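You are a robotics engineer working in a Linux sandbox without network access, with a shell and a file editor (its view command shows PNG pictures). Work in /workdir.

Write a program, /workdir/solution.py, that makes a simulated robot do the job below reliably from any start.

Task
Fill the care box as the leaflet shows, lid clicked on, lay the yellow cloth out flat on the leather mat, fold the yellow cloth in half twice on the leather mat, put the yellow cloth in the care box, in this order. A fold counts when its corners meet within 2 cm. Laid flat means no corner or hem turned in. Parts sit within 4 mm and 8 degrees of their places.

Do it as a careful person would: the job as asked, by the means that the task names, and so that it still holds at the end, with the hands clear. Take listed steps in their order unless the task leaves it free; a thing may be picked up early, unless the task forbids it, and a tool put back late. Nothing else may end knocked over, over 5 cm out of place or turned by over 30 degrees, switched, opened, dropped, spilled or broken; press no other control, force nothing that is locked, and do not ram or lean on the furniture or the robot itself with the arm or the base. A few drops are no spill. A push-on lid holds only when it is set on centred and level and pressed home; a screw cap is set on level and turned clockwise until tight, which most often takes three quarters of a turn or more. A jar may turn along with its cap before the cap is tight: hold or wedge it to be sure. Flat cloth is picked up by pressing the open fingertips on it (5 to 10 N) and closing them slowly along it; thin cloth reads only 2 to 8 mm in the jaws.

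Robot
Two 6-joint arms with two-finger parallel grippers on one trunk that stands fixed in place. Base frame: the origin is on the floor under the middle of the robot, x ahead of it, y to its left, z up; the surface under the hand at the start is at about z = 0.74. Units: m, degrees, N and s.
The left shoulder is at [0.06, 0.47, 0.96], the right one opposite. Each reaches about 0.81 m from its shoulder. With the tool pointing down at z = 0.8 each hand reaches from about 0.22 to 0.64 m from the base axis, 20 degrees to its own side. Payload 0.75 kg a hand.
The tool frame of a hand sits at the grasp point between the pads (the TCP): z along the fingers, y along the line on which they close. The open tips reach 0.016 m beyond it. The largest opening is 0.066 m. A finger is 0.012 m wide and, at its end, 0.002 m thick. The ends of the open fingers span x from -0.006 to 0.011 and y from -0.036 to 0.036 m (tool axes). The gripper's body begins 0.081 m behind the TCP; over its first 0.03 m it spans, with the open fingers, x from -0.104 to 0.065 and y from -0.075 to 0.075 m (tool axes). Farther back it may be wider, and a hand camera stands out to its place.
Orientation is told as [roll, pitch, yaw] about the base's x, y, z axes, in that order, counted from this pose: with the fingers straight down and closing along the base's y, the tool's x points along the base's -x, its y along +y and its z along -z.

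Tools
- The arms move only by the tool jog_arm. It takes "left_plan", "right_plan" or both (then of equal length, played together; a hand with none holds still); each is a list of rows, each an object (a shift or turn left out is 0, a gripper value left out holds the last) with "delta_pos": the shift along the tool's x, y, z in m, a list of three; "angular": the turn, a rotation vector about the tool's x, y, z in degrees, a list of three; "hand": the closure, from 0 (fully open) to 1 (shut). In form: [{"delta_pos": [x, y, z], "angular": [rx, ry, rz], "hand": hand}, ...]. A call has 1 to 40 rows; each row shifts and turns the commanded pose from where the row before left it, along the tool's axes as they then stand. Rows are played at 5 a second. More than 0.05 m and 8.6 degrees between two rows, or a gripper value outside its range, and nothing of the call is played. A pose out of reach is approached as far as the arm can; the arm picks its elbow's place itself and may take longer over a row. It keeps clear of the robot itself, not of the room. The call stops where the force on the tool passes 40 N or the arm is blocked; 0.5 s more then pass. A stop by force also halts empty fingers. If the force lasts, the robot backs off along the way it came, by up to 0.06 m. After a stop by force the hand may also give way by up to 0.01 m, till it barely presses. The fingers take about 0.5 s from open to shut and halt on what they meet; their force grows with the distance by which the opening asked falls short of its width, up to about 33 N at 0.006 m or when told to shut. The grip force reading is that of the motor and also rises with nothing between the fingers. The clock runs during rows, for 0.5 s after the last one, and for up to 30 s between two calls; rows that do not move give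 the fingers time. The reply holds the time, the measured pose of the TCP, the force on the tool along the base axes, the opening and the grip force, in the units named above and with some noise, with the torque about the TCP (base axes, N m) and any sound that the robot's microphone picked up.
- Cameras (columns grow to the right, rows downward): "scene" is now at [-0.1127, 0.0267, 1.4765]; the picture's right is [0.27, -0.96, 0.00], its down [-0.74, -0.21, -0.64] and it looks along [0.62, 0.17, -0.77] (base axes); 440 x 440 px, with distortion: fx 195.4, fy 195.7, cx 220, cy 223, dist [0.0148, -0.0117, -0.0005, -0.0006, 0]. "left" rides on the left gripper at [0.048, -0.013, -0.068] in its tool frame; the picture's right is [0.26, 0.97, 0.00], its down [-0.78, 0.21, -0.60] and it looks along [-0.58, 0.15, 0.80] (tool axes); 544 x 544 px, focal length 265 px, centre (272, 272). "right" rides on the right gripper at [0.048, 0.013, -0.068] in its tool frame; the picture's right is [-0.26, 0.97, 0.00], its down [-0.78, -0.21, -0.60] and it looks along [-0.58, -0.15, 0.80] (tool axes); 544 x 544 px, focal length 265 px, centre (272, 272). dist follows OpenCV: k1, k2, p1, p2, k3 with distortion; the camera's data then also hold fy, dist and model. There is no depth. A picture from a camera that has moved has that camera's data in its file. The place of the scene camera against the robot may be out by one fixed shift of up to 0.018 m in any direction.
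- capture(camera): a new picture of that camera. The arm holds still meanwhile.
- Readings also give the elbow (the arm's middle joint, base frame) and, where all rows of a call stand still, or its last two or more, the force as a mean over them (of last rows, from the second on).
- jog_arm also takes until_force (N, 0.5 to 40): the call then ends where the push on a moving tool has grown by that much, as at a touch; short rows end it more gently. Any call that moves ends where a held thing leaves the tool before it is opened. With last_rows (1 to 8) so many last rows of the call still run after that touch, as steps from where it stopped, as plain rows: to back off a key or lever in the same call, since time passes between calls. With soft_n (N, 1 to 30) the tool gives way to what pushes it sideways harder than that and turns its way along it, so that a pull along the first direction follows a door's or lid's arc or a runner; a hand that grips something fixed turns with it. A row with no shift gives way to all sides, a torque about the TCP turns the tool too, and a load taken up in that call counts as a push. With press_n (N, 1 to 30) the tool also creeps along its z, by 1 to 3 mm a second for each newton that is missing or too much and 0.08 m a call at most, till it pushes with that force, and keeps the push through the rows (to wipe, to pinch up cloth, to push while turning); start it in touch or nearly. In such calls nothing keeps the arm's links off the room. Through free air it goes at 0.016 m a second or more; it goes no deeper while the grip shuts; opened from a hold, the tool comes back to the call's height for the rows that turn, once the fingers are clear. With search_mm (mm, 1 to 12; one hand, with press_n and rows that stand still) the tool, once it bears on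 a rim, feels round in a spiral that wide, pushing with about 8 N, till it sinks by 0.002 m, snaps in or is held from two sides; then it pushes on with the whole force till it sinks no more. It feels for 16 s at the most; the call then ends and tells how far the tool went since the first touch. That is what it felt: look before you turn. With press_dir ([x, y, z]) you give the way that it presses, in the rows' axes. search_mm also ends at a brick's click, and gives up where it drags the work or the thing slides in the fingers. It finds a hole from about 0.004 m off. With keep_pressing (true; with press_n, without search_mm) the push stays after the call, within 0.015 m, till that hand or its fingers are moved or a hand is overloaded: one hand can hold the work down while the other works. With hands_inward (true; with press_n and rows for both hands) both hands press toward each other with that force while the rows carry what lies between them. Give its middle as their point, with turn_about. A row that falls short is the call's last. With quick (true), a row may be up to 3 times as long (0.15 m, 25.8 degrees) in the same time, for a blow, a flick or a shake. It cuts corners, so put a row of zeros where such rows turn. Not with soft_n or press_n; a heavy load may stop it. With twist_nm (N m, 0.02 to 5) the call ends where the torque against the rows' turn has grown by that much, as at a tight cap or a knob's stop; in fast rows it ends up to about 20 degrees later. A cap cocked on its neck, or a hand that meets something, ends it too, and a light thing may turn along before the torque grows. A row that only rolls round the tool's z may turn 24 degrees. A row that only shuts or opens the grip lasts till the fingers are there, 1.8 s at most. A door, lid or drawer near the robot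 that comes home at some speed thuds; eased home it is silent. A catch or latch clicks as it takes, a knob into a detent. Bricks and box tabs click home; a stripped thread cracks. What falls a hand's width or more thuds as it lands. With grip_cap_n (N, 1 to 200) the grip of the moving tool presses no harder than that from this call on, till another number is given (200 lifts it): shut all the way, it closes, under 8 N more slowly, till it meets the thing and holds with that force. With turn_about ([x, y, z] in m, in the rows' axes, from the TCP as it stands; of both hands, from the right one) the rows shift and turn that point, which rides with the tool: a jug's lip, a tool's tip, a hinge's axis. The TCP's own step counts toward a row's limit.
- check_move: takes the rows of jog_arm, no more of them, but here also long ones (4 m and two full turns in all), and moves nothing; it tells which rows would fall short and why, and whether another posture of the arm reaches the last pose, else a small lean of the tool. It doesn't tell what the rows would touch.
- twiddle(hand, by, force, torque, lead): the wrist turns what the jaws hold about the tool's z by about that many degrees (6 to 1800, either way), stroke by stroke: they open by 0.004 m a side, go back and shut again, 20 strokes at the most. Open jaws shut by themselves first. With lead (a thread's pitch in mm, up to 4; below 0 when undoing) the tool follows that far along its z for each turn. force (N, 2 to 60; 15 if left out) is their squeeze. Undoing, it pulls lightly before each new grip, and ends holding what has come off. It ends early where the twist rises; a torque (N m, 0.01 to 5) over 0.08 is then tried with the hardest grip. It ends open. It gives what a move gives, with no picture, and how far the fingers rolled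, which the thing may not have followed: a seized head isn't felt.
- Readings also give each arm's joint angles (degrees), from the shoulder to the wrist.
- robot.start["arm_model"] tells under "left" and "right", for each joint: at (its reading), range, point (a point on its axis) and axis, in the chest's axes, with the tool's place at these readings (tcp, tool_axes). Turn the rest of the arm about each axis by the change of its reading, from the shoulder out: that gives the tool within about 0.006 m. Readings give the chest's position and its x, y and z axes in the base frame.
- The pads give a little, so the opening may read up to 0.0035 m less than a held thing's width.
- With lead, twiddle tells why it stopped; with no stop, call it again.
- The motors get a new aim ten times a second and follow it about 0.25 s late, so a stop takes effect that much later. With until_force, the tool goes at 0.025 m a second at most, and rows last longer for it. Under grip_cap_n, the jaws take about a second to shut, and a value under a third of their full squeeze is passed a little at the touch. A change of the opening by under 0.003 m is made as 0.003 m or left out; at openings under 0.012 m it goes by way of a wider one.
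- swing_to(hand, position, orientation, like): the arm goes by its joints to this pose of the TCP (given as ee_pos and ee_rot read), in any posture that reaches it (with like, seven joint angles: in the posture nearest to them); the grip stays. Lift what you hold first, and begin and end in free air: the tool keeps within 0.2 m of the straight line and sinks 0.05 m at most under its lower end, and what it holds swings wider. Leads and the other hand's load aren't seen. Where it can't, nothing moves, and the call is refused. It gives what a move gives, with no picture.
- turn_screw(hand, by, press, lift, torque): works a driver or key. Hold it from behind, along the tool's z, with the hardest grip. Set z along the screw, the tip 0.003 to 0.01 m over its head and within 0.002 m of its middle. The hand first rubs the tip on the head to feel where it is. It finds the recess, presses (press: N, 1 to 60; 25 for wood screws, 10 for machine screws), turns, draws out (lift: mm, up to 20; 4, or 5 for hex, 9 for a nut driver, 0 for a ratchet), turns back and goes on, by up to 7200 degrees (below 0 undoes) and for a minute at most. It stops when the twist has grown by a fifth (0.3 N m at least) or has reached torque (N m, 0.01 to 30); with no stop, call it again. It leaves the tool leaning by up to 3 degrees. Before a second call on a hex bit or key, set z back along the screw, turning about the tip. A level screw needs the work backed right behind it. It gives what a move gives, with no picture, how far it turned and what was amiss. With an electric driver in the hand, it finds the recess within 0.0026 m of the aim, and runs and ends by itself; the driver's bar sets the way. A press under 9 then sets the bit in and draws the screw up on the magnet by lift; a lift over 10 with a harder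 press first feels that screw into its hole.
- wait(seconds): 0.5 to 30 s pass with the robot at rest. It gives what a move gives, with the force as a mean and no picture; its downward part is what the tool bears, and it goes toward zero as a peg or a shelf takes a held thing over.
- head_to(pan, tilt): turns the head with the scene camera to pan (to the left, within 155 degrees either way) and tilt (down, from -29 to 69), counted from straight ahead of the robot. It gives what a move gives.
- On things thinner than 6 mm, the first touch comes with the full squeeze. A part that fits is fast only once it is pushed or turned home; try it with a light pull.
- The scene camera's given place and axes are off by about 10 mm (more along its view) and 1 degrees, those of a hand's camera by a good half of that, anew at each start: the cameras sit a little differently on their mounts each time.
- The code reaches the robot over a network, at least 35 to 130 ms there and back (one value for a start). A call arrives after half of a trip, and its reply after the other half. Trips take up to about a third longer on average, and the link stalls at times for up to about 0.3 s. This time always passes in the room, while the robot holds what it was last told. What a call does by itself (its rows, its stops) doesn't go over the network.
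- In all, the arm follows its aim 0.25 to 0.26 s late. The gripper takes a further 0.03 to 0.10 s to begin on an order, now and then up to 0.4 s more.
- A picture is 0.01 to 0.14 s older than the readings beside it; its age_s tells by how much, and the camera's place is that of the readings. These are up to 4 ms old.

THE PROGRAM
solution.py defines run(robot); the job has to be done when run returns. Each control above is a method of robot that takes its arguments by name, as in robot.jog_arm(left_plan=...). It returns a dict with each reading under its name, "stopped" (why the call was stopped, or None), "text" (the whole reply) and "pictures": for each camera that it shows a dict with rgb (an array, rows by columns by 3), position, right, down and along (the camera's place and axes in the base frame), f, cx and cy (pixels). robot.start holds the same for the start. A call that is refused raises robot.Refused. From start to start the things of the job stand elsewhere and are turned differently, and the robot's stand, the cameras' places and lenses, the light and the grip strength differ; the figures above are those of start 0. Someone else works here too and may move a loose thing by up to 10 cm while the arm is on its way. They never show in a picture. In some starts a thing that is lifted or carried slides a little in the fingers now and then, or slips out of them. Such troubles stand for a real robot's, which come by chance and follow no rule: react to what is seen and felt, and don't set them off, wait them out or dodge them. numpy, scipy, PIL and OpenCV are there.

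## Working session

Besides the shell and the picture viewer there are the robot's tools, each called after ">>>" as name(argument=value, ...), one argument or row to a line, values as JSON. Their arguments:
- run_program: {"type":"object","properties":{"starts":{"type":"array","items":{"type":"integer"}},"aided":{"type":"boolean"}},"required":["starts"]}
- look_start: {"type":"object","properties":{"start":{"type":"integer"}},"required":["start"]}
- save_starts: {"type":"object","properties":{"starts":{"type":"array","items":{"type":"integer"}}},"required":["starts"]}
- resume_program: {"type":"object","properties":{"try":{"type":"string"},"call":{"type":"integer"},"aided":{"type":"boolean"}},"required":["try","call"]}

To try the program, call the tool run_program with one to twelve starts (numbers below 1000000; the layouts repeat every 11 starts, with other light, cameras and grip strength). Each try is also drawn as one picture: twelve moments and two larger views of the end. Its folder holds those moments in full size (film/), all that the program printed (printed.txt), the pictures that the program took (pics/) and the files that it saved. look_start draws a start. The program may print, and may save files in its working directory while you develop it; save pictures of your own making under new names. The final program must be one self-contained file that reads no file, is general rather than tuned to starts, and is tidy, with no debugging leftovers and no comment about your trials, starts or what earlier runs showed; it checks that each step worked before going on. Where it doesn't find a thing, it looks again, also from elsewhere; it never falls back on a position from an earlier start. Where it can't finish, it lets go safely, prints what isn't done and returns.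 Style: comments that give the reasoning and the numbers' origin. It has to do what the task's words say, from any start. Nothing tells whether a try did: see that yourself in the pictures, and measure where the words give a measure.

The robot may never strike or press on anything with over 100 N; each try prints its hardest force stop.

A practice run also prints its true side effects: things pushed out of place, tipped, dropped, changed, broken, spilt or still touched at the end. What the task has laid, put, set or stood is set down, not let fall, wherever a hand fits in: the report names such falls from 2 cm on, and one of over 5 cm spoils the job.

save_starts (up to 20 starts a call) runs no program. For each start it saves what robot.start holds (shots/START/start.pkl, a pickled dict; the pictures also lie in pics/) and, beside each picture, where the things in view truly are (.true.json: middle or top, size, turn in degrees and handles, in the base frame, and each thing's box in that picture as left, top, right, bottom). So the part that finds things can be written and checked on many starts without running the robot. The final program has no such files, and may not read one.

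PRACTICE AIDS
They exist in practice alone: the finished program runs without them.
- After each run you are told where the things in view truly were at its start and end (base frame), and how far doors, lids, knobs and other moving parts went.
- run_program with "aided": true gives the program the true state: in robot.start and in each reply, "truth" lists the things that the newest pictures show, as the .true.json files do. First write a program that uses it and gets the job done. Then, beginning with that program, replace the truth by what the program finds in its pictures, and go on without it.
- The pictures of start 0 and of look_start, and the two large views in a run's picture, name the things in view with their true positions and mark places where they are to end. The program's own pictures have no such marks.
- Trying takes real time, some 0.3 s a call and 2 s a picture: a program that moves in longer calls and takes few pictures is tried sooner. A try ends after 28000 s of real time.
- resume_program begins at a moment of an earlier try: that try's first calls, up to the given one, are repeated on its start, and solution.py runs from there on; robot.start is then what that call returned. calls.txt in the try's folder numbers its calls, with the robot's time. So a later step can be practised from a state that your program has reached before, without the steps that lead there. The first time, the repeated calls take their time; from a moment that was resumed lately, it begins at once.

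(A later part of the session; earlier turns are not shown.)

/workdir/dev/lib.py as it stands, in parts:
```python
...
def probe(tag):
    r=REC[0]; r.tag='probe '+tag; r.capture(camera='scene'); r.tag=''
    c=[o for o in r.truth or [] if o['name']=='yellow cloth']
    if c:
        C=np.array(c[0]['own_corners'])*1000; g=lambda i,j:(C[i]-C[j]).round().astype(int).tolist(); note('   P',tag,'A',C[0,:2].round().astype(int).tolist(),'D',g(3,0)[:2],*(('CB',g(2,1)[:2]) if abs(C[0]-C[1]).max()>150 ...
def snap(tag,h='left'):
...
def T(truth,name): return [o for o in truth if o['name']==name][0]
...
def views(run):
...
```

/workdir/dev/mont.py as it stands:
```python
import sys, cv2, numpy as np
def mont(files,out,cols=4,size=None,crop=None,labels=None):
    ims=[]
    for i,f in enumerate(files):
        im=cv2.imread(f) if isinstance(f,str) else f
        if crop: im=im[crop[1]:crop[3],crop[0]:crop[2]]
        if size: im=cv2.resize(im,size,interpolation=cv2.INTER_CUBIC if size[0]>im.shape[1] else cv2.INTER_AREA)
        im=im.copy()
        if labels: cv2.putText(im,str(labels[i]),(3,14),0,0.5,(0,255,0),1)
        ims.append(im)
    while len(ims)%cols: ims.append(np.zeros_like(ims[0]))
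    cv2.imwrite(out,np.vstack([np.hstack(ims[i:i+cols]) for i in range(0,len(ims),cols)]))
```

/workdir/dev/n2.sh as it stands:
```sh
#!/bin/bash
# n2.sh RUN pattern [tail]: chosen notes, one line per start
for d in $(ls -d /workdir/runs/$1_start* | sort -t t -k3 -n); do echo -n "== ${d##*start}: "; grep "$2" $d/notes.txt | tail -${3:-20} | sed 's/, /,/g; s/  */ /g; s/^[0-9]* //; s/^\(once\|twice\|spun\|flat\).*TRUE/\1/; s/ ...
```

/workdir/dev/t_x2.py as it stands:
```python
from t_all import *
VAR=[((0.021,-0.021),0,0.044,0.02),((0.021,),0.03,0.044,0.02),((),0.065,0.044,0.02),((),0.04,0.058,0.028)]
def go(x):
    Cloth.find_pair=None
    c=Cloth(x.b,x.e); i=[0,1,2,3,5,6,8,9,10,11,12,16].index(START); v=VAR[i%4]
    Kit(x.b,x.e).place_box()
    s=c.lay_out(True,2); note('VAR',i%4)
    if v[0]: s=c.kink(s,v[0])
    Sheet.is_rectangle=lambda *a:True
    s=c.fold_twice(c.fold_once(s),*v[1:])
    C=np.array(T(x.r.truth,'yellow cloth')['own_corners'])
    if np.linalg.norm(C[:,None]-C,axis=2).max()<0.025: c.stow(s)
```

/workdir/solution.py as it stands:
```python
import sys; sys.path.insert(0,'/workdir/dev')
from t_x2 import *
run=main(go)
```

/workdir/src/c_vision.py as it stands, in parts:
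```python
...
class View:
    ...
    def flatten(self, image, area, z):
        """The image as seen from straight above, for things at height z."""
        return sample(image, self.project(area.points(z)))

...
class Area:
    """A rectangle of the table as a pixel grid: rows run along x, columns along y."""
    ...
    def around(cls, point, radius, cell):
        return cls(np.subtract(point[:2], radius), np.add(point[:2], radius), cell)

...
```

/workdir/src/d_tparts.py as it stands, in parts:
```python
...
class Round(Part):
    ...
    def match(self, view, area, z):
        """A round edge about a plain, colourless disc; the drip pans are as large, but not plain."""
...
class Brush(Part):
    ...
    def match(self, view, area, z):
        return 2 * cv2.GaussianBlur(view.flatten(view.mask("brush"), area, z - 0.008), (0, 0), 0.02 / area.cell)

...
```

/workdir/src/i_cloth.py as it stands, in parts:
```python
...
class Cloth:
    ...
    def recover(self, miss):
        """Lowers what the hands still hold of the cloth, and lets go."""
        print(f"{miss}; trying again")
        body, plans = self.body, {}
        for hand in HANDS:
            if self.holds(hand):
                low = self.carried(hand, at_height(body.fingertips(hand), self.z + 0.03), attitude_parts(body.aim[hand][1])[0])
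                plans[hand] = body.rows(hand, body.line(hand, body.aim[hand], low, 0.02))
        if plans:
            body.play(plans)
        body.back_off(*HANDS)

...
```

>>> run_program(
  starts=[0,1,2,3,5,6,8,9,10,11,12,16],
  aided=true,
)

```text
start 0: the program ran to its end; ended at 414 s after 260 calls; force stops 0; side effects: none; picture: runs/154_start0/film.png
truly, at the start (base frame, m): care box middle [0.435, 0.39, 0.753], turned -28.0 degrees; polish tin middle [0.567, -0.036, 0.759], turned -91.0 degrees; polish brush middle [0.638, -0.175, 0.757], turned 77.0 degrees; polish tin lid middle [0.513, -0.116, 0.745], turned -83.0 degrees; yellow cloth middle [0.389, -0.132, 0.758], its own corners [[0.358, -0.022, 0.741], [0.364, -0.124, 0.741], [0.49, -0.228, 0.741], [0.319, -0.151, 0.741]], 24% lying open; leather mat top [0.455, 0.195, 0.742], turned -90.0 degrees; care box top [0.418, 0.357, 0.747], turned -28.0 degrees; long candle arm middle [0.31, -0.595, 0.769], turned -90.0 degrees; candlestick foot middle [0.49, -0.595, 0.819], turned -90.0 degrees; drip pan middle [0.41, -0.355, 0.745], turned -90.0 degrees; drip pan middle [0.315, -0.355, 0.745], turned -90.0 degrees
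truly, at the end (base frame, m): care box middle [0.453, 0.504, 0.751], turned -90.0 degrees; polish tin middle [0.567, -0.036, 0.759], turned -91.0 degrees; polish brush middle [0.638, -0.175, 0.757], turned 77.0 degrees; polish tin lid middle [0.513, -0.116, 0.745], turned -83.0 degrees; yellow cloth middle [0.394, 0.106, 0.747], its own corners [[0.447, 0.198, 0.743], [0.452, 0.187, 0.743], [0.5, 0.124, 0.743], [0.426, 0.107, 0.743]], 31% lying open; leather mat top [0.455, 0.195, 0.742], turned -90.0 degrees; care box top [0.416, 0.504, 0.745], turned -90.0 degrees; drip pan middle [0.315, -0.355, 0.745], turned -90.0 degrees; drip pan middle [0.41, -0.355, 0.745], turned -90.0 degrees; long candle arm middle [0.31, -0.595, 0.769], turned -90.0 degrees; drip pan middle [0.315, -0.26, 0.745], turned -90.0 degrees; drip pan middle [0.41, -0.26, 0.745], turned -90.0 degrees; drip pan middle [0.5, -0.307, 0.745], turned -90.0 degrees; candlestick foot middle [0.49, -0.595, 0.819], turned -90.0 degrees; short candle arm middle [0.585, -0.32, 0.767], turned -90.0 degrees; care kit leaflet middle [0.791, 0.219, 0.873], turned -81.0 degrees

start 1: the program ran to its end; ended at 383 s after 258 calls; force stops 0; side effects: none; picture: runs/154_start1/film.png
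truly, at the start (base frame, m): care box middle [0.425, 0.459, 0.752], turned 81.0 degrees; polish tin middle [0.517, -0.023, 0.759], turned -69.0 degrees; polish brush middle [0.651, -0.134, 0.757], turned 77.0 degrees; polish tin lid middle [0.557, -0.11, 0.745], turned 173.0 degrees; yellow cloth middle [0.389, -0.132, 0.758], its own corners [[0.358, -0.022, 0.741], [0.364, -0.124, 0.741], [0.49, -0.229, 0.741], [0.319, -0.151, 0.741]], 24% lying open; leather mat top [0.455, 0.195, 0.742], turned -90.0 degrees; care box top [0.461, 0.453, 0.746], turned 81.0 degrees; drip pan middle [0.315, -0.26, 0.745], turned -90.0 degrees; drip pan middle [0.41, -0.26, 0.745], turned -90.0 degrees; drip pan middle [0.315, -0.355, 0.745], turned -90.0 degrees; drip pan middle [0.5, -0.307, 0.745], turned -90.0 degrees; drip pan middle [0.41, -0.355, 0.745], turned -90.0 degrees; short candle arm middle [0.585, -0.32, 0.767], turned -90.0 degrees
truly, at the end (base frame, m): care box middle [0.461, 0.501, 0.751], turned -92.0 degrees; polish tin middle [0.517, -0.023, 0.759], turned -69.0 degrees; polish brush middle [0.651, -0.134, 0.757], turned 77.0 degrees; polish tin lid middle [0.557, -0.11, 0.745], turned 173.0 degrees; yellow cloth middle [0.38, 0.115, 0.75], its own corners [[0.446, 0.193, 0.743], [0.449, 0.179, 0.744], [0.477, 0.107, 0.75], [0.418, 0.104, 0.742]], 28% lying open; leather mat top [0.455, 0.195, 0.742], turned -90.0 degrees; care box top [0.424, 0.503, 0.745], turned -92.0 degrees; drip pan middle [0.315, -0.355, 0.745], turned -90.0 degrees; long candle arm middle [0.31, -0.595, 0.769], turned -90.0 degrees; drip pan middle [0.41, -0.355, 0.745], turned -90.0 degrees; drip pan middle [0.315, -0.26, 0.745], turned -90.0 degrees; drip pan middle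 [0.41, -0.26, 0.745], turned -90.0 degrees; drip pan middle [0.5, -0.307, 0.745], turned -90.0 degrees; candlestick foot middle [0.49, -0.595, 0.819], turned -90.0 degrees; short candle arm middle [0.585, -0.32, 0.767], turned -90.0 degrees

start 2: the program ran to its end; ended at 350 s after 227 calls; force stops 0; side effects: none; picture: runs/154_start2/film.png
truly, at the start (base frame, m): care box middle [0.457, 0.382, 0.753], turned 84.0 degrees; polish tin middle [0.476, -0.088, 0.759], turned -104.0 degrees; polish brush middle [0.615, -0.075, 0.757], turned -3.0 degrees; polish tin lid middle [0.607, -0.167, 0.745], turned 68.0 degrees; yellow cloth middle [0.389, -0.132, 0.758], its own corners [[0.358, -0.022, 0.741], [0.364, -0.124, 0.741], [0.49, -0.229, 0.741], [0.319, -0.151, 0.741]], 24% lying open; leather mat top [0.455, 0.195, 0.742], turned -90.0 degrees; care box top [0.494, 0.378, 0.747], turned 84.0 degrees; drip pan middle [0.315, -0.26, 0.745], turned -90.0 degrees; drip pan middle [0.41, -0.26, 0.745], turned -90.0 degrees; drip pan middle [0.5, -0.307, 0.745], turned -90.0 degrees; drip pan middle [0.315, -0.355, 0.745], turned -90.0 degrees; drip pan middle [0.41, -0.355, 0.745], turned -90.0 degrees; short candle arm middle [0.585, -0.32, 0.767], turned -90.0 degrees
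truly, at the end (base frame, m): care box middle [0.44, 0.5, 0.751], turned -91.0 degrees; polish tin middle [0.476, -0.088, 0.759], turned -104.0 degrees; polish brush middle [0.615, -0.075, 0.757], turned -3.0 degrees; polish tin lid middle [0.607, -0.167, 0.745], turned 68.0 degrees; yellow cloth middle [0.379, 0.15, 0.748], its own corners [[0.411, 0.238, 0.743], [0.431, 0.221, 0.743], [0.464, 0.214, 0.744], [0.418, 0.227, 0.744]], 27% lying open; leather mat top [0.455, 0.195, 0.742], turned -90.0 degrees; care box top [0.403, 0.501, 0.745], turned -91.0 degrees; drip pan middle [0.315, -0.355, 0.745], turned -90.0 degrees; drip pan middle [0.41, -0.355, 0.745], turned -90.0 degrees; long candle arm middle [0.31, -0.595, 0.769], turned -90.0 degrees; drip pan middle [0.315, -0.26, 0.745], turned -90.0 degrees; drip pan middle [0.41, -0.26, 0.745], turned -90.0 degrees; drip pan middle [0.5, -0.307, 0.745], turned -90.0 degrees; candlestick foot middle [0.49, -0.595, 0.819], turned -90.0 degrees; short candle arm middle [0.585, -0.32, 0.767], turned -90.0 degrees; care kit leaflet middle [0.798, 0.187, 0.873], turned -89.0 degrees

start 3: the program ran to its end; ended at 337 s after 222 calls; force stops 0; side effects: none; picture: runs/154_start3/film.png
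truly, at the start (base frame, m): care box middle [0.387, 0.442, 0.752], turned -178.0 degrees; polish tin middle [0.661, 0.179, 0.76], turned -9.0 degrees; polish brush middle [0.559, -0.066, 0.757], turned -2.0 degrees; polish tin lid middle [0.614, -0.151, 0.745], turned 100.0 degrees; yellow cloth middle [0.389, -0.132, 0.758], its own corners [[0.358, -0.022, 0.741], [0.364, -0.124, 0.741], [0.49, -0.228, 0.741], [0.319, -0.151, 0.741]], 24% lying open; leather mat top [0.455, 0.195, 0.742], turned -90.0 degrees; care box top [0.385, 0.479, 0.746], turned -178.0 degrees; drip pan middle [0.315, -0.26, 0.745], turned -90.0 degrees; drip pan middle [0.41, -0.26, 0.745], turned -90.0 degrees; drip pan middle [0.5, -0.307, 0.745], turned -90.0 degrees; drip pan middle [0.315, -0.355, 0.745], turned -90.0 degrees; drip pan middle [0.41, -0.355, 0.745], turned -90.0 degrees; care kit leaflet middle [0.812, 0.159, 0.873], turned -87.0 degrees; short candle arm middle [0.585, -0.32, 0.767], turned -90.0 degrees
truly, at the end (base frame, m): care box middle [0.457, 0.5, 0.751], turned -90.0 degrees; polish tin middle [0.661, 0.179, 0.76], turned -9.0 degrees; polish brush middle [0.559, -0.066, 0.757], turned -2.0 degrees; polish tin lid middle [0.614, -0.151, 0.745], turned 100.0 degrees; yellow cloth middle [0.383, 0.14, 0.748], its own corners [[0.42, 0.23, 0.743], [0.432, 0.213, 0.745], [0.45, 0.217, 0.743], [0.445, 0.212, 0.743]], 26% lying open; leather mat top [0.455, 0.195, 0.742], turned -90.0 degrees; care box top [0.42, 0.5, 0.745], turned -90.0 degrees; drip pan middle [0.315, -0.355, 0.745], turned -90.0 degrees; long candle arm middle [0.31, -0.595, 0.769], turned -90.0 degrees; drip pan middle [0.41, -0.355, 0.745], turned -90.0 degrees; drip pan middle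 [0.315, -0.26, 0.745], turned -90.0 degrees; drip pan middle [0.41, -0.26, 0.745], turned -90.0 degrees; candlestick foot middle [0.49, -0.595, 0.819], turned -90.0 degrees; drip pan middle [0.5, -0.307, 0.745], turned -90.0 degrees; short candle arm middle [0.585, -0.32, 0.767], turned -90.0 degrees

start 5: the program ran to its end; ended at 435 s after 291 calls; force stops 0; side effects: none; picture: runs/154_start5/film.png
truly, at the start (base frame, m): care box middle [0.471, 0.415, 0.753], turned -11.0 degrees; polish tin middle [0.521, -0.056, 0.759], turned 172.0 degrees; polish brush middle [0.608, -0.087, 0.757], turned 102.0 degrees; polish tin lid middle [0.522, -0.142, 0.745], turned 95.0 degrees; yellow cloth middle [0.389, -0.132, 0.758], its own corners [[0.358, -0.022, 0.741], [0.364, -0.124, 0.741], [0.49, -0.228, 0.741], [0.319, -0.151, 0.741]], 24% lying open; leather mat top [0.455, 0.195, 0.742], turned -90.0 degrees; care box top [0.464, 0.378, 0.747], turned -11.0 degrees; drip pan middle [0.315, -0.26, 0.745], turned -90.0 degrees; drip pan middle [0.41, -0.26, 0.745], turned -90.0 degrees; drip pan middle [0.315, -0.355, 0.745], turned -90.0 degrees; drip pan middle [0.5, -0.307, 0.745], turned -90.0 degrees; drip pan middle [0.41, -0.355, 0.745], turned -90.0 degrees; short candle arm middle [0.585, -0.32, 0.767], turned -90.0 degrees
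truly, at the end (base frame, m): care box middle [0.448, 0.502, 0.751], turned -91.0 degrees; polish tin middle [0.521, -0.056, 0.759], turned 172.0 degrees; polish brush middle [0.608, -0.087, 0.757], turned 102.0 degrees; polish tin lid middle [0.522, -0.142, 0.745], turned 95.0 degrees; yellow cloth middle [0.387, 0.108, 0.748], its own corners [[0.439, 0.194, 0.743], [0.447, 0.19, 0.743], [0.487, 0.116, 0.75], [0.441, 0.123, 0.743]], 30% lying open; leather mat top [0.455, 0.195, 0.742], turned -90.0 degrees; care box top [0.411, 0.503, 0.745], turned -91.0 degrees; drip pan middle [0.315, -0.355, 0.745], turned -90.0 degrees; drip pan middle [0.41, -0.355, 0.745], turned -90.0 degrees; long candle arm middle [0.31, -0.595, 0.769], turned -90.0 degrees; drip pan middle [0.315, -0.26, 0.745], turned -90.0 degrees; drip pan middle [0.41, -0.26, 0.745], turned -90.0 degrees; drip pan middle [0.5, -0.307, 0.745], turned -90.0 degrees; candlestick foot middle [0.49, -0.595, 0.819], turned -90.0 degrees; short candle arm middle [0.585, -0.32, 0.767], turned -90.0 degrees

start 6: the program ran to its end; ended at 425 s after 282 calls; force stops 0; side effects: none; picture: runs/154_start6/film.png
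truly, at the start (base frame, m): care box middle [0.489, 0.421, 0.753], turned -162.0 degrees; polish tin middle [0.576, -0.02, 0.759], turned -97.0 degrees; polish brush middle [0.676, 0.196, 0.757], turned -101.0 degrees; polish tin lid middle [0.616, -0.114, 0.745], turned -123.0 degrees; yellow cloth middle [0.389, -0.132, 0.758], its own corners [[0.358, -0.022, 0.741], [0.364, -0.124, 0.741], [0.49, -0.229, 0.741], [0.319, -0.151, 0.741]], 24% lying open; leather mat top [0.455, 0.195, 0.742], turned -90.0 degrees; care box top [0.478, 0.456, 0.746], turned -162.0 degrees; long candle arm middle [0.31, -0.595, 0.769], turned -90.0 degrees; candlestick foot middle [0.49, -0.595, 0.819], turned -90.0 degrees; drip pan middle [0.41, -0.355, 0.745], turned -90.0 degrees; drip pan middle [0.315, -0.355, 0.745], turned -90.0 degrees; candlestick leaflet middle [0.779, -0.595, 0.873], turned -90.0 degrees; drip pan middle [0.5, -0.307, 0.745], turned -90.0 degrees
truly, at the end (base frame, m): care box middle [0.45, 0.503, 0.751], turned -90.0 degrees; polish tin middle [0.576, -0.02, 0.759], turned -97.0 degrees; polish brush middle [0.676, 0.196, 0.757], turned -101.0 degrees; polish tin lid middle [0.616, -0.114, 0.745], turned -123.0 degrees; yellow cloth middle [0.381, 0.145, 0.748], its own corners [[0.432, 0.228, 0.743], [0.447, 0.209, 0.744], [0.464, 0.208, 0.743], [0.443, 0.207, 0.743]], 27% lying open; leather mat top [0.455, 0.195, 0.742], turned -90.0 degrees; care box top [0.413, 0.503, 0.745], turned -90.0 degrees; drip pan middle [0.315, -0.355, 0.745], turned -90.0 degrees; drip pan middle [0.41, -0.355, 0.745], turned -90.0 degrees; long candle arm middle [0.31, -0.595, 0.769], turned -90.0 degrees; drip pan middle [0.315, -0.26, 0.745], turned -90.0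 degrees; drip pan middle [0.41, -0.26, 0.745], turned -90.0 degrees; drip pan middle [0.5, -0.307, 0.745], turned -90.0 degrees; candlestick foot middle [0.49, -0.595, 0.819], turned -90.0 degrees; short candle arm middle [0.585, -0.32, 0.767], turned -90.0 degrees; care kit leaflet middle [0.813, 0.153, 0.873], turned -90.0 degrees

start 8: the program ran to its end; ended at 456 s after 300 calls; force stops 0; side effects: none; picture: runs/154_start8/film.png
truly, at the start (base frame, m): care box middle [0.537, 0.444, 0.753], turned -9.0 degrees; polish tin middle [0.483, -0.009, 0.759], turned 81.0 degrees; polish brush middle [0.625, 0.081, 0.759], turned 124.0 degrees; polish tin lid middle [0.615, -0.061, 0.745], turned -85.0 degrees; yellow cloth middle [0.389, -0.082, 0.758], its own corners [[0.358, 0.028, 0.741], [0.364, -0.074, 0.741], [0.49, -0.179, 0.741], [0.319, -0.101, 0.741]], 24% lying open; leather mat top [0.455, 0.245, 0.742], turned -90.0 degrees; care box top [0.531, 0.408, 0.747], turned -9.0 degrees; drip pan middle [0.315, -0.21, 0.745], turned -90.0 degrees; drip pan middle [0.41, -0.21, 0.745], turned -90.0 degrees; care kit leaflet middle [0.805, 0.309, 0.873], turned -87.0 degrees; drip pan middle [0.315, -0.305, 0.745], turned -90.0 degrees; drip pan middle [0.41, -0.305, 0.745], turned -90.0 degrees
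truly, at the end (base frame, m): care box middle [0.455, 0.553, 0.751], turned -90.0 degrees; polish tin middle [0.483, -0.009, 0.759], turned 81.0 degrees; polish brush middle [0.625, 0.081, 0.759], turned 124.0 degrees; polish tin lid middle [0.615, -0.061, 0.745], turned -85.0 degrees; yellow cloth middle [0.422, 0.553, 0.749], its own corners [[0.44, 0.433, 0.775], [0.368, 0.51, 0.75], [0.346, 0.509, 0.753], [0.424, 0.435, 0.776]], 33% lying open; leather mat top [0.455, 0.245, 0.742], turned -90.0 degrees; care box top [0.418, 0.553, 0.745], turned -90.0 degrees; flat offcut middle [0.265, 0.802, 0.888], turned -173.0 degrees; long candle arm middle [0.31, -0.545, 0.769], turned -90.0 degrees; drip pan middle [0.315, -0.305, 0.745], turned -90.0 degrees; drip pan middle [0.41, -0.305, 0.745], turned -90.0 degrees; candlestick foot middle [0.49, -0.545, 0.819], turned -90.0 degrees; drip pan middle [0.315, -0.21, 0.745], turned -90.0 degrees; large forged hook middle [0.07, 0.78, 0.883], turned -172.0 degrees; drip pan middle [0.41, -0.21, 0.745], turned -90.0 degrees; drip pan middle [0.5, -0.257, 0.745], turned -90.0 degrees

start 9: the program ran to its end; ended at 361 s after 216 calls; force stops 0; side effects: none; picture: runs/154_start9/film.png
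truly, at the start (base frame, m): care box middle [0.414, 0.419, 0.753], turned 177.0 degrees; polish tin middle [0.59, -0.036, 0.759], turned -91.0 degrees; polish brush middle [0.645, -0.203, 0.757], turned -90.0 degrees; polish tin lid middle [0.522, -0.143, 0.745], turned 49.0 degrees; yellow cloth middle [0.389, -0.132, 0.758], its own corners [[0.358, -0.022, 0.741], [0.364, -0.124, 0.741], [0.49, -0.229, 0.741], [0.319, -0.151, 0.741]], 24% lying open; leather mat top [0.455, 0.195, 0.742], turned -90.0 degrees; care box top [0.416, 0.456, 0.746], turned 177.0 degrees; long candle arm middle [0.31, -0.595, 0.769], turned -90.0 degrees; candlestick foot middle [0.49, -0.595, 0.819], turned -90.0 degrees; care kit leaflet middle [0.771, 0.144, 0.873], turned -89.0 degrees; drip pan middle [0.41, -0.355, 0.745], turned -90.0 degrees; drip pan middle [0.315, -0.355, 0.745], turned -90.0 degrees
truly, at the end (base frame, m): care box middle [0.445, 0.502, 0.751], turned -90.0 degrees; polish tin middle [0.59, -0.036, 0.759], turned -91.0 degrees; polish brush middle [0.645, -0.203, 0.757], turned -90.0 degrees; polish tin lid middle [0.522, -0.143, 0.745], turned 49.0 degrees; yellow cloth middle [0.383, 0.14, 0.747], its own corners [[0.424, 0.233, 0.743], [0.437, 0.21, 0.745], [0.455, 0.212, 0.743], [0.447, 0.209, 0.743]], 27% lying open; leather mat top [0.455, 0.195, 0.742], turned -90.0 degrees; care box top [0.408, 0.502, 0.745], turned -90.0 degrees; drip pan middle [0.315, -0.355, 0.745], turned -90.0 degrees; drip pan middle [0.41, -0.355, 0.745], turned -90.0 degrees; long candle arm middle [0.31, -0.595, 0.769], turned -90.0 degrees; drip pan middle [0.315, -0.26, 0.745], turned -90.0 degrees; drip pan middle [0.41, -0.26, 0.745], turned -90.0 degrees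; care kit leaflet middle [0.771, 0.144, 0.873], turned -89.0 degrees; drip pan middle [0.5, -0.307, 0.745], turned -90.0 degrees; candlestick foot middle [0.49, -0.595, 0.819], turned -90.0 degrees; short candle arm middle [0.585, -0.32, 0.767], turned -90.0 degrees

start 10: the program ran to its end; ended at 376 s after 257 calls; force stops 0; side effects: none; picture: runs/154_start10/film.png
truly, at the start (base frame, m): care box middle [0.491, 0.42, 0.753], turned -123.0 degrees; polish tin middle [0.479, -0.052, 0.759], turned 141.0 degrees; polish brush middle [0.599, -0.077, 0.757], turned -94.0 degrees; polish tin lid middle [0.688, -0.198, 0.745], turned -65.0 degrees; yellow cloth middle [0.389, -0.132, 0.758], its own corners [[0.358, -0.022, 0.741], [0.364, -0.124, 0.741], [0.49, -0.229, 0.741], [0.319, -0.151, 0.741]], 24% lying open; leather mat top [0.455, 0.195, 0.742], turned -90.0 degrees; care box top [0.46, 0.441, 0.746], turned -123.0 degrees; drip pan middle [0.315, -0.26, 0.745], turned -90.0 degrees; drip pan middle [0.41, -0.26, 0.745], turned -90.0 degrees; drip pan middle [0.5, -0.307, 0.745], turned -90.0 degrees; drip pan middle [0.315, -0.355, 0.745], turned -90.0 degrees; drip pan middle [0.41, -0.355, 0.745], turned -90.0 degrees; short candle arm middle [0.585, -0.32, 0.767], turned -90.0 degrees
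truly, at the end (base frame, m): care box middle [0.446, 0.504, 0.751], turned -91.0 degrees; polish tin middle [0.479, -0.052, 0.759], turned 141.0 degrees; polish brush middle [0.599, -0.077, 0.757], turned -94.0 degrees; polish tin lid middle [0.688, -0.198, 0.745], turned -65.0 degrees; yellow cloth middle [0.382, 0.128, 0.745], its own corners [[0.448, 0.182, 0.743], [0.455, 0.205, 0.744], [0.456, 0.209, 0.743], [0.453, 0.178, 0.743]], 28% lying open; leather mat top [0.455, 0.195, 0.742], turned -90.0 degrees; care box top [0.409, 0.504, 0.745], turned -91.0 degrees; drip pan middle [0.315, -0.355, 0.745], turned -90.0 degrees; drip pan middle [0.41, -0.355, 0.745], turned -90.0 degrees; long candle arm middle [0.31, -0.595, 0.769], turned -90.0 degrees; drip pan middle [0.315, -0.26, 0.745], turned -90.0 degrees; drip pan middle [0.41, -0.26, 0.745], turned -90.0 degrees; drip pan middle [0.5, -0.307, 0.745], turned -90.0 degrees; candlestick foot middle [0.49, -0.595, 0.819], turned -90.0 degrees; short candle arm middle [0.585, -0.32, 0.767], turned -90.0 degrees; care kit leaflet middle [0.8, 0.261, 0.873], turned -88.0 degrees

start 11: the program ran to its end; ended at 306 s after 195 calls; force stops 0; side effects: none; picture: runs/154_start11/film.png
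truly, at the start (base frame, m): care box middle [0.435, 0.389, 0.753], turned -28.0 degrees; polish tin middle [0.567, -0.036, 0.759], turned -91.0 degrees; polish brush middle [0.638, -0.176, 0.757], turned 76.0 degrees; polish tin lid middle [0.513, -0.116, 0.745], turned -83.0 degrees; yellow cloth middle [0.389, -0.132, 0.758], its own corners [[0.358, -0.022, 0.741], [0.364, -0.124, 0.741], [0.49, -0.229, 0.741], [0.319, -0.151, 0.741]], 24% lying open; leather mat top [0.455, 0.195, 0.742], turned -90.0 degrees; care box top [0.418, 0.357, 0.747], turned -28.0 degrees; long candle arm middle [0.31, -0.595, 0.769], turned -90.0 degrees; candlestick foot middle [0.49, -0.595, 0.819], turned -90.0 degrees; drip pan middle [0.41, -0.355, 0.745], turned -90.0 degrees; drip pan middle [0.315, -0.355, 0.745], turned -90.0 degrees
truly, at the end (base frame, m): care box middle [0.454, 0.504, 0.751], turned -90.0 degrees; polish tin middle [0.567, -0.036, 0.759], turned -91.0 degrees; polish brush middle [0.638, -0.176, 0.757], turned 76.0 degrees; polish tin lid middle [0.513, -0.116, 0.745], turned -83.0 degrees; yellow cloth middle [0.435, 0.173, 0.743], its own corners [[0.578, 0.315, 0.743], [0.577, 0.023, 0.743], [0.29, 0.036, 0.743], [0.289, 0.322, 0.743]], 95% lying open; leather mat top [0.455, 0.195, 0.742], turned -90.0 degrees; care box top [0.417, 0.503, 0.745], turned -90.0 degrees; drip pan middle [0.315, -0.355, 0.745], turned -90.0 degrees; drip pan middle [0.41, -0.355, 0.745], turned -90.0 degrees; long candle arm middle [0.31, -0.595, 0.769], turned -90.0 degrees; drip pan middle [0.315, -0.26, 0.745], turned -90.0 degrees; drip pan middle [0.41, -0.26, 0.745], turned -90.0 degrees; drip pan middle [0.5, -0.307, 0.745], turned -90.0 degrees; candlestick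 foot middle [0.49, -0.595, 0.819], turned -90.0 degrees; short candle arm middle [0.585, -0.32, 0.767], turned -90.0 degrees
Trouble('the cloth does not lie flat')

start 12: the program ran to its end; ended at 544 s after 342 calls; force stops 0; side effects: none; picture: runs/154_start12/film.png
truly, at the start (base frame, m): care box middle [0.425, 0.459, 0.752], turned 81.0 degrees; polish tin middle [0.517, -0.023, 0.759], turned -69.0 degrees; polish brush middle [0.651, -0.134, 0.757], turned 77.0 degrees; polish tin lid middle [0.557, -0.11, 0.745], turned 173.0 degrees; yellow cloth middle [0.389, -0.132, 0.758], its own corners [[0.358, -0.022, 0.741], [0.364, -0.124, 0.741], [0.49, -0.229, 0.741], [0.319, -0.151, 0.741]], 24% lying open; leather mat top [0.455, 0.195, 0.742], turned -90.0 degrees; care box top [0.461, 0.453, 0.746], turned 81.0 degrees; long candle arm middle [0.31, -0.595, 0.769], turned -90.0 degrees; candlestick foot middle [0.49, -0.595, 0.819], turned -90.0 degrees; drip pan middle [0.41, -0.355, 0.745], turned -90.0 degrees; drip pan middle [0.315, -0.355, 0.745], turned -90.0 degrees
truly, at the end (base frame, m): care box middle [0.46, 0.499, 0.751], turned -92.0 degrees; polish tin middle [0.517, -0.023, 0.759], turned -69.0 degrees; polish brush middle [0.651, -0.134, 0.757], turned 77.0 degrees; polish tin lid middle [0.557, -0.11, 0.745], turned 173.0 degrees; yellow cloth middle [0.433, 0.501, 0.753], its own corners [[0.477, 0.38, 0.777], [0.362, 0.466, 0.751], [0.349, 0.463, 0.749], [0.464, 0.388, 0.773]], 32% lying open; leather mat top [0.455, 0.195, 0.742], turned -90.0 degrees; care box top [0.423, 0.5, 0.745], turned -92.0 degrees; flat offcut middle [0.265, 0.752, 0.888], turned -173.0 degrees; drip pan middle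 [0.315, -0.355, 0.745], turned -90.0 degrees; drip pan middle [0.41, -0.355, 0.745], turned -90.0 degrees; long candle arm middle [0.31, -0.595, 0.769], turned -90.0 degrees; drip pan middle [0.315, -0.26, 0.745], turned -90.0 degrees; drip pan middle [0.41, -0.26, 0.745], turned -90.0 degrees; drip pan middle [0.5, -0.307, 0.745], turned -90.0 degrees; large forged hook middle [0.07, 0.73, 0.883], turned -172.0 degrees; candlestick foot middle [0.49, -0.595, 0.819], turned -90.0 degrees

start 16: the program ran to its end; ended at 337 s after 216 calls; force stops 0; side effects: none; picture: runs/154_start16/film.png
truly, at the start (base frame, m): care box middle [0.472, 0.415, 0.753], turned -11.0 degrees; polish tin middle [0.521, -0.056, 0.759], turned 172.0 degrees; polish brush middle [0.608, -0.088, 0.757], turned 102.0 degrees; polish tin lid middle [0.521, -0.142, 0.745], turned 95.0 degrees; yellow cloth middle [0.389, -0.132, 0.758], its own corners [[0.358, -0.022, 0.741], [0.364, -0.124, 0.741], [0.49, -0.229, 0.741], [0.319, -0.151, 0.741]], 24% lying open; leather mat top [0.455, 0.195, 0.742], turned -90.0 degrees; care box top [0.465, 0.378, 0.747], turned -11.0 degrees; drip pan middle [0.315, -0.26, 0.745], turned -90.0 degrees; drip pan middle [0.41, -0.26, 0.745], turned -90.0 degrees
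truly, at the end (base frame, m): care box middle [0.448, 0.504, 0.751], turned -90.0 degrees; polish tin middle [0.521, -0.056, 0.759], turned 172.0 degrees; polish brush middle [0.608, -0.088, 0.757], turned 102.0 degrees; polish tin lid middle [0.521, -0.142, 0.745], turned 95.0 degrees; yellow cloth middle [0.398, 0.113, 0.747], its own corners [[0.458, 0.198, 0.743], [0.446, 0.201, 0.743], [0.506, 0.123, 0.743], [0.435, 0.11, 0.743]], 31% lying open; leather mat top [0.455, 0.195, 0.742], turned -90.0 degrees; care box top [0.411, 0.504, 0.745], turned -90.0 degrees; drip pan middle [0.315, -0.355, 0.745], turned -90.0 degrees; long candle arm middle [0.31, -0.595, 0.769], turned -90.0 degrees; drip pan middle [0.41, -0.355, 0.745], turned -90.0 degrees; drip pan middle [0.315, -0.26, 0.745], turned -90.0 degrees; drip pan middle [0.41, -0.26, 0.745], turned -90.0 degrees; drip pan middle [0.5, -0.307, 0.745], turned -90.0 degrees; candlestick foot middle [0.49, -0.595, 0.819], turned -90.0 degrees; short candle arm middle [0.585, -0.32, 0.767], turned -90.0 degrees
```

```bash
cd /workdir; dev/n2.sh 154 'VAR\|HEM\|P once\|P up\|P end\|P turned\|P shut\|P stowed\|again\|SHORT' 9 | sed 's/; trying again//g; s/the cloth//g; s/ A \[[0-9,]*\]//g' | cut -c1-400;  python3 dev/k5.py 154_start2,154_start8,154_start12,154_start3,154_start9,154_start6,154_start10 p,g,s,6cm,end 10 160
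```

```text
== 0: VAR 0|up D [-6,-2] CB [-11,-2] 906|once D [-1,-1] CB [-4,-2] 757|HEM rise 1.7 w 0.002|up D [-29,-70] B [23,-9,2] C [38,-61,-27] 918|end D [-21,-91] B [5,-11,0] C [53,-74,0] 770|
== 1: VAR 1|up D [1,2] CB [-20,-1] 916|once D [-8,-1] CB [-1,-2] 757|HEM rise 1.2 w 0.0018|up D [-37,-60] B [24,1,7] C [39,-53,-27] 919|end D [-28,-89] B [3,-14,1] C [31,-86,7] 772|
== 2: VAR 2|up D [-5,0] CB [-14,-2] 910|once D [-5,1] CB [2,-1] 755|HEM rise 1.4 w 0.003|up D [20,-11] B [57,-11,-3] C [59,-15,-34] 932|end D [7,-11] B [20,-17,0] C [53,-24,1] 776|
== 3: VAR 3|up D [-1,-4] CB [-7,-2] 910|once D [-4,-3] CB [3,-2] 755|HEM rise 1.1 w 0.003|up D [-3,-15] B [20,-6,6] C [15,-12,-17] 928|end D [25,-18] B [12,-17,2] C [30,-13,0] 769|
== 5: VAR 0|up D [-4,-8] CB [-23,-5] 908|once D [-3,-6] CB [-9,-6] 760|HEM rise 2.5 w 0.0018|up D [-19,-55] B [6,-4,0] C [31,-62,-31] 923|end D [2,-71] B [8,-4,0] C [48,-78,7] 771|
== 6: VAR 1|up D [-8,-10] CB [-17,-6] 909|once D [-5,-7] CB [3,-7] 770|HEM rise 2.7 w 0.0024|up D [3,-8] B [41,2,7] C [22,-1,-10] 921|end D [11,-21] B [15,-19,1] C [32,-20,0] 767|
== 8: VAR 2|up D [-1,0] CB [-28,-3] 916|once D [-4,-2] CB [-2,-3] 756|HEM rise 1.9 w 0.0032|up D [2,-13] B [38,2,18] C [29,-8,-8] 924|end D [14,-12] B [-6,-1,1] C [15,-2,0] 768|turned D [-13,14] B [2,2,1] C [-15,5,0] 766|shut D [-13,14] B [2,2,1] C [-15,5,0] 770|stowed D [-16,2] B [-72,77,-25] C [-94,76,-22] 776|
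== 9: VAR 3|up D [-2,-4] CB [-21,-4] 911|once D [-4,-3] CB [3,-5] 752|HEM rise 2.2 w 0.0031|up D [-4,-10] B [10,-6,5] C [9,-3,-15] 929|end D [23,-24] B [13,-23,2] C [31,-21,0] 773|
== 10: VAR 0|up D [0,-3] CB [-24,-3] 907|once D [-5,-3] CB [-1,-4] 756|HEM rise 1.9 w 0.0037|up D [4,-2] B [24,26,10] C [22,21,1] 917|end D [5,-4] B [7,23,1] C [8,27,0] 760|
== 11: s=c.lay_out(True,2); note(VAR,i%4)|
== 12: VAR 2|up D [-1,0] CB [-18,-4] 907|once D [-2,1] CB [4,-3] 753|HEM rise 1.6 w 0.0032|up D [12,11] B [37,13,30] C [32,8,0] 926|end D [13,-7] B [-7,5,2] C [17,2,0] 766|turned D [-12,9] B [6,-4,2] C [-16,1,0] 765|shut D [-13,8] B [5,-5,2] C [-16,0,0] 764|stowed D [-13,8] B [-115,86,-26] C [-128,83,-28] 777|
== 16: VAR 3|up D [-8,-5] CB [-36,-8] 909|once D [-2,-5] CB [-10,-9] 759|HEM rise 1.9 w 0.0096|up D [-19,-72] B [15,6,20] C [48,-75,-23] 917|end D [-23,-88] B [-12,3,0] C [48,-75,0] 770|
```

View /workdir/dev/m.png

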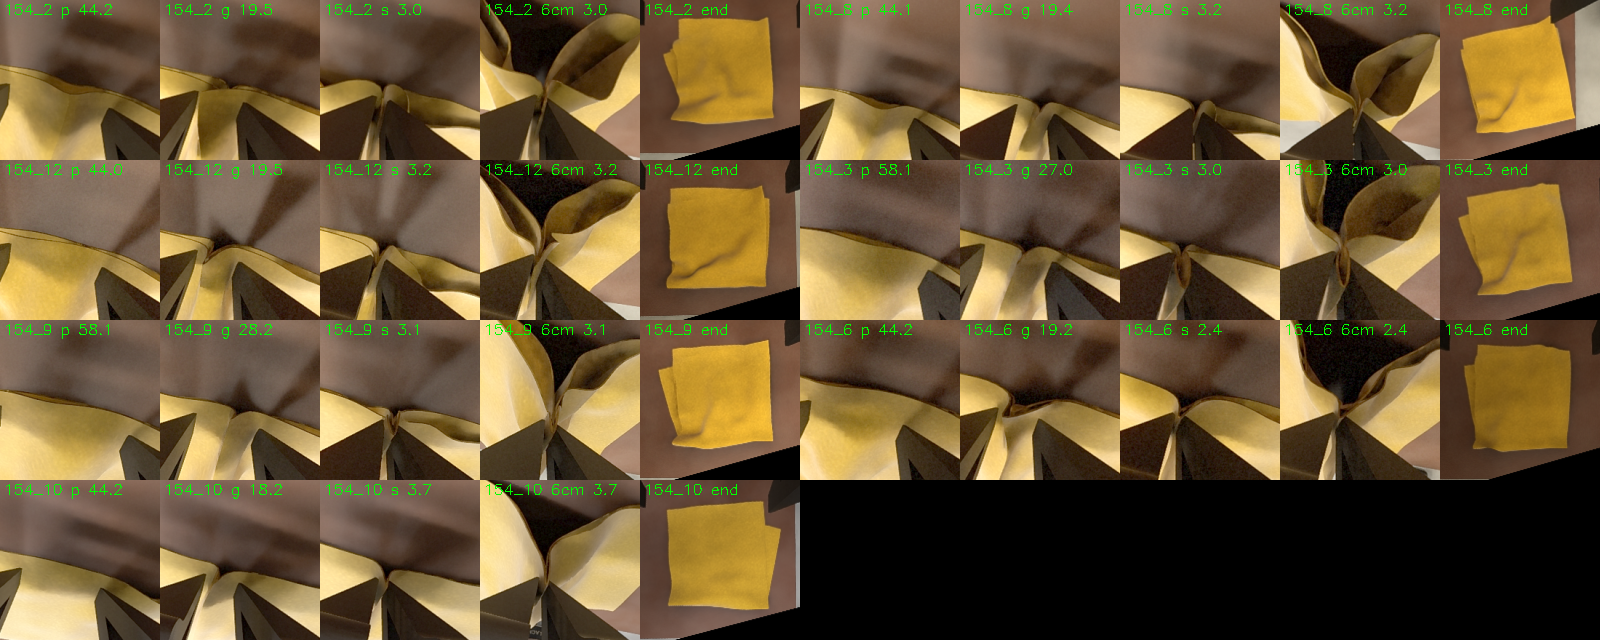

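```bash
cd /workdir; for d in $(ls -d runs/1[0-3][0-9]_start* | sort); do grep -h "^[0-9]* twice" $d/notes.txt 2>/dev/null | sed 's/.*TRUE//' | awk -v d=${d#runs/} '{printf "%s:%s  ", d, $NF}' | sed 's/_start/./; s/]//g'; done; echo; ls dev/*.py | wc -l; ls dev/i_cloth*; grep -l "def fold_twice" runs/1[01]*/solution.py | tail -2; awk '/def fold_twice/,/def fold\(/' runs/111_start9/solution.py
```

```text
102.10:99  102.3:38  102.6:66  102.7:57  103.0:47  103.15:131  103.7:90  104.2:50  104.3:39  104.5:38  104.6:57  105.15:11  105.2:44  105.3:89  105.4:95  105.7:18  105.8:13  105.9:22  108.1:32  108.2:28  108.3:41  108.8:29  109.2:29  109.3:27  109.4:16  110.1:24  110.10:31  110.3:17  110.5:21  110.8:15  110.9:10  112.1:20  112.10:21  112.15:11  112.2:23  112.3:34  112.4:50  112.5:23  112.7:11  112.8:10  112.9:10  113.2:25  117.0:33  117.1:42  117.10:42  117.2:78  117.3:22  117.4:27  117.6:17  117.7:38  117.8:18  121.9:16  122.4:117  123.9:72  124.4:76  125.4:112  126.4:185  127.4:78  128.9:33  129.4:41  130.9:64  134.4:18  135.4:10  137.10:168  137.3:83  137.5:181  137.8:98  137.9:70  
92
dev/i_cloth_ctx16.py
dev/i_cloth_plough.py.bak
dev/i_cloth_v1.txt
dev/i_cloth_v2.txt
dev/i_cloth_v3.txt
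runs/111_start9/solution.py
    def fold_twice(self, sheet):
        """Takes both layers at the right end and lays them on the left end.

        A pinch from above takes the upper layer only.  So one finger stands still on
        the cloth, and the other, a little lower, ploughs both hems up from the mat.
        That leaves a pucker, which does no harm if it is far from the four corners.
        """
        body, left, ahead = self.body, sheet.left, sheet.ahead
        if not self.plough(sheet.edge(sheet.corners[1] - 0.07 * ahead, -left), left, 0.0035):
            raise Miss("the cloth's end was not gripped")
        start, axes = body.fingertips("left"), body.pose("left")[1]
        goal = sheet.edge(sheet.corners[2] - 0.062 * ahead, left) - 0.04 * left + 0.016 * UP

        def on_arc(t, lean):
            tips = start + (goal - start) * (1 - np.cos(np.pi * t)) / 2 + 0.09 * np.sin(np.pi * t) * UP
            turned = rot(-np.radians(lean) * ahead) @ axes
            return {"left": (tips - TIP * turned[:, 2], turned)}

        # The lean in mid-air tips the loose corners over to the proper side.
        self.carry(*(on_arc(t, np.interp(t, [0, 0.45, 0.6], [0, 45, 0])) for t in np.linspace(0.05, 1, 20)), step=0.015)
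        body.settle("left", within=0.002, tries=2)
        self.carry(on_arc(1, 49))
        self.unhand("left", left)
        self.wipe(sheet.corners[2] - 0.035 * ahead, left)
        sheet = self.look(sheet.centre + 0.07 * left, 0.28, 0.004)
        if not sheet.is_rectangle(0.49 * CLOTH_SIDE, 0.49 * CLOTH_SIDE, 0.018):
            raise Miss("the second fold is uneven")
        return sheet

    def fold(self):
```

```bash
cd /workdir; python3 - <<'E'
import sys,re; sys.path.insert(0,'dev')
from lib import *
ims=[];lab=[]
for run in ('110','112','117'):
  for r in sorted(glob.glob(f'runs/{run}_*')):
    n=r.split('/')[-1]
    try: d,V=views(n)
    except Exception as e: continue
    N=[int(l.split()[0]) for l in open(r+'/notes.txt') if re.match(r'\d+ (once|twice)',l)]; K=[l.split()[1] for l in open(r+'/notes.txt') if re.match(r'\d+ (once|twice)',l)]
    if 'twice' not in K: continue
    n2=N[K.index('twice')]; i=max(k for k,p in enumerate(d['pics']) if p['n']<=n2); o=''
    if 'once' in K:
        j=max(k for k,p in enumerate(d['pics']) if p['n']<=N[K.index('once')]); C=1000*np.array(T(d['pics'][j]['truth'],'yellow cloth')['own_corners']); o='once D%s CB%s'%((C[3]-C[0])[:2].round().astype(int).tolist(),(C[2]-C[1])[:2].round().astype(int).tolist())
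    c=T(d['pics'][i]['truth'],'yellow cloth'); C=1000*np.array(c['own_corners'])
    print(n.replace('start',''),o,'|',*[k+str((C[m]-C[0])[:2].round().astype(int).tolist()) for k,m in (('D',3),('B',1),('C',2))])
    v=V(i); A=Area.around(np.array(c['centre']),0.115,0.0012); ims.append(np.clip(v.flatten(v.rgb,A,0.745),0,255).astype(np.uint8)[::-1,::-1,::-1].copy()); lab.append(n.replace('start',''))
mont(ims,'dev/m.png',cols=9,size=(176,176),labels=lab)
E
diff <(awk '/def fold_once/,/def fold\(/' dev/i_cloth_plough.py.bak) /dev/null | cut -c3- | head -90
```

```text
110_1 once D[-9, -7] CB[1, -9] | D[-7, -9] B[10, 8] C[9, 8]
110_10 once D[-7, -12] CB[-6, -13] | D[-5, -13] B[-14, 3] C[-31, -1]
110_3 once D[-9, -9] CB[-4, -9] | D[-9, -10] B[-7, -7] C[-14, 6]
110_5 once D[-3, -11] CB[-4, -16] | D[-3, -11] B[-12, 3] C[-5, 10]
110_8 once D[-3, -15] CB[-11, -16] | D[-2, -14] B[2, -9] C[-10, -1]
110_9 once D[0, -9] CB[1, -12] | D[-1, -9] B[-6, 0] C[-6, 0]
112_1 once D[-10, -9] CB[-2, -10] | D[-9, -8] B[4, 7] C[-7, 0]
112_10 once D[-1, -18] CB[-5, -17] | D[6, -16] B[4, -21] C[-6, -5]
112_15 once D[-6, -10] CB[-1, -12] | D[-4, -9] B[2, 0] C[-4, -3]
112_2 once D[-4, -10] CB[-2, -13] | D[-3, -11] B[-21, -8] C[2, -6]
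112_3 once D[-6, -8] CB[3, -10] | D[-6, -7] B[-23, 21] C[-19, 24]
112_4 once D[-8, -8] CB[3, -11] | D[-7, -8] B[-3, -50] C[-2, -3]
112_5 once D[-4, -8] CB[3, -10] | D[-3, -9] B[4, 12] C[-3, 14]
112_7 once D[-1, -12] CB[-2, -14] | D[1, -11] B[9, -5] C[7, -7]
112_8 once D[-3, -4] CB[3, -7] | D[-3, -4] B[-1, 2] C[-6, -7]
112_9 once D[-5, -7] CB[1, -10] | D[-4, -8] B[-6, -8] C[-2, -9]
117_0 once D[-7, 3] CB[29, 4] | D[-7, 2] B[-27, 19] C[-5, 3]
117_1 once D[-3, 7] CB[32, -4] | D[-3, 6] B[-34, 25] C[-13, -1]
117_10 once D[-3, -9] CB[3, -10] | D[1, -10] B[-29, 5] C[-11, -33]
117_2 once D[-4, -8] CB[0, -12] | D[-3, -8] B[-13, 14] C[-13, -64]
117_3 once D[-4, -8] CB[1, -6] | D[-5, -8] B[-4, -3] C[-11, -19]
117_4 once D[-6, -11] CB[-1, -11] | D[-6, -11] B[-5, -4] C[-8, -26]
117_6 once D[-3, 0] CB[21, 0] | D[-3, -2] B[-15, 2] C[2, -2]
117_7 once D[-4, 0] CB[30, 3] | D[-5, 0] B[-35, 10] C[0, -6]
117_8 once D[-10, -11] CB[-3, -11] | D[-9, -11] B[4, 2] C[-9, 5]
47d0
    def fold_once(self, sheet):
        left_side, right_side, left = self.side_grips(sheet)
        ahead = np.cross(left, UP)
        if not (self.pinch("left", self.touching("left", left_side - INSIDE * left - TWIST * ahead, bearing(-left)))
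                and self.pinch("right", self.touching("right", right_side + INSIDE * left + TWIST * ahead, bearing(left), 24))):
            raise Miss("the cloth's sides were not gripped")
        self.drape(left)
        sheet = self.look(self.middle, 0.34, 0.001)
        tell("once", sheet)
        if not sheet.is_rectangle(0.48 * CLOTH_SIDE, CLOTH_SIDE, 0.022):
            raise Miss("the first fold is uneven")
        return sheet

    def fold_twice(self, sheet):
        """Takes both layers at the right end and lays them on the left end.

        A pinch from above takes the upper layer only.  So one finger stands still on
        the cloth, and the other, a little lower, ploughs both hems up from the mat.
        That leaves a pucker, which does no harm if it is far from the four corners.
        """
        body, left, ahead = self.body, sheet.left, sheet.ahead
        if not self.plough(sheet.edge(sheet.corners[1] - 0.07 * ahead, -left), left, 0.0035):
            raise Miss("the cloth's end was not gripped")
        probe("shut")
        start, axes = body.fingertips("left"), body.pose("left")[1]
        goal = sheet.edge(sheet.corners[2] - 0.062 * ahead, left) - 0.04 * left + 0.016 * UP

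        def on_arc(t, lean):
            tips = start + (goal - start) * (1 - np.cos(np.pi * t)) / 2 + 0.09 * np.sin(np.pi * t) * UP
            turned = rot(-np.radians(lean) * ahead) @ axes
            return {"left": (tips - TIP * turned[:, 2], turned)}

        # The lean in mid-air tips the loose corners over to the proper side.
        self.carry(*(on_arc(t, np.interp(t, [0, 0.45, 0.6], [0, 45, 0])) for t in np.linspace(0.05, 1, 20)), step=0.015)
        body.settle("left", within=0.002, tries=2)
        probe("landed")
        self.carry(on_arc(1, 49))
        self.unhand("left", left)
        probe("free")
        self.wipe(sheet.corners[2] - 0.035 * ahead, left)
        sheet = self.look(sheet.centre + 0.07 * left, 0.28, 0.004)
        tell("twice", sheet)
        if not sheet.is_rectangle(0.49 * CLOTH_SIDE, 0.49 * CLOTH_SIDE, 0.018):
            raise Miss("the second fold is uneven")
        return sheet

    def fold(self):
```

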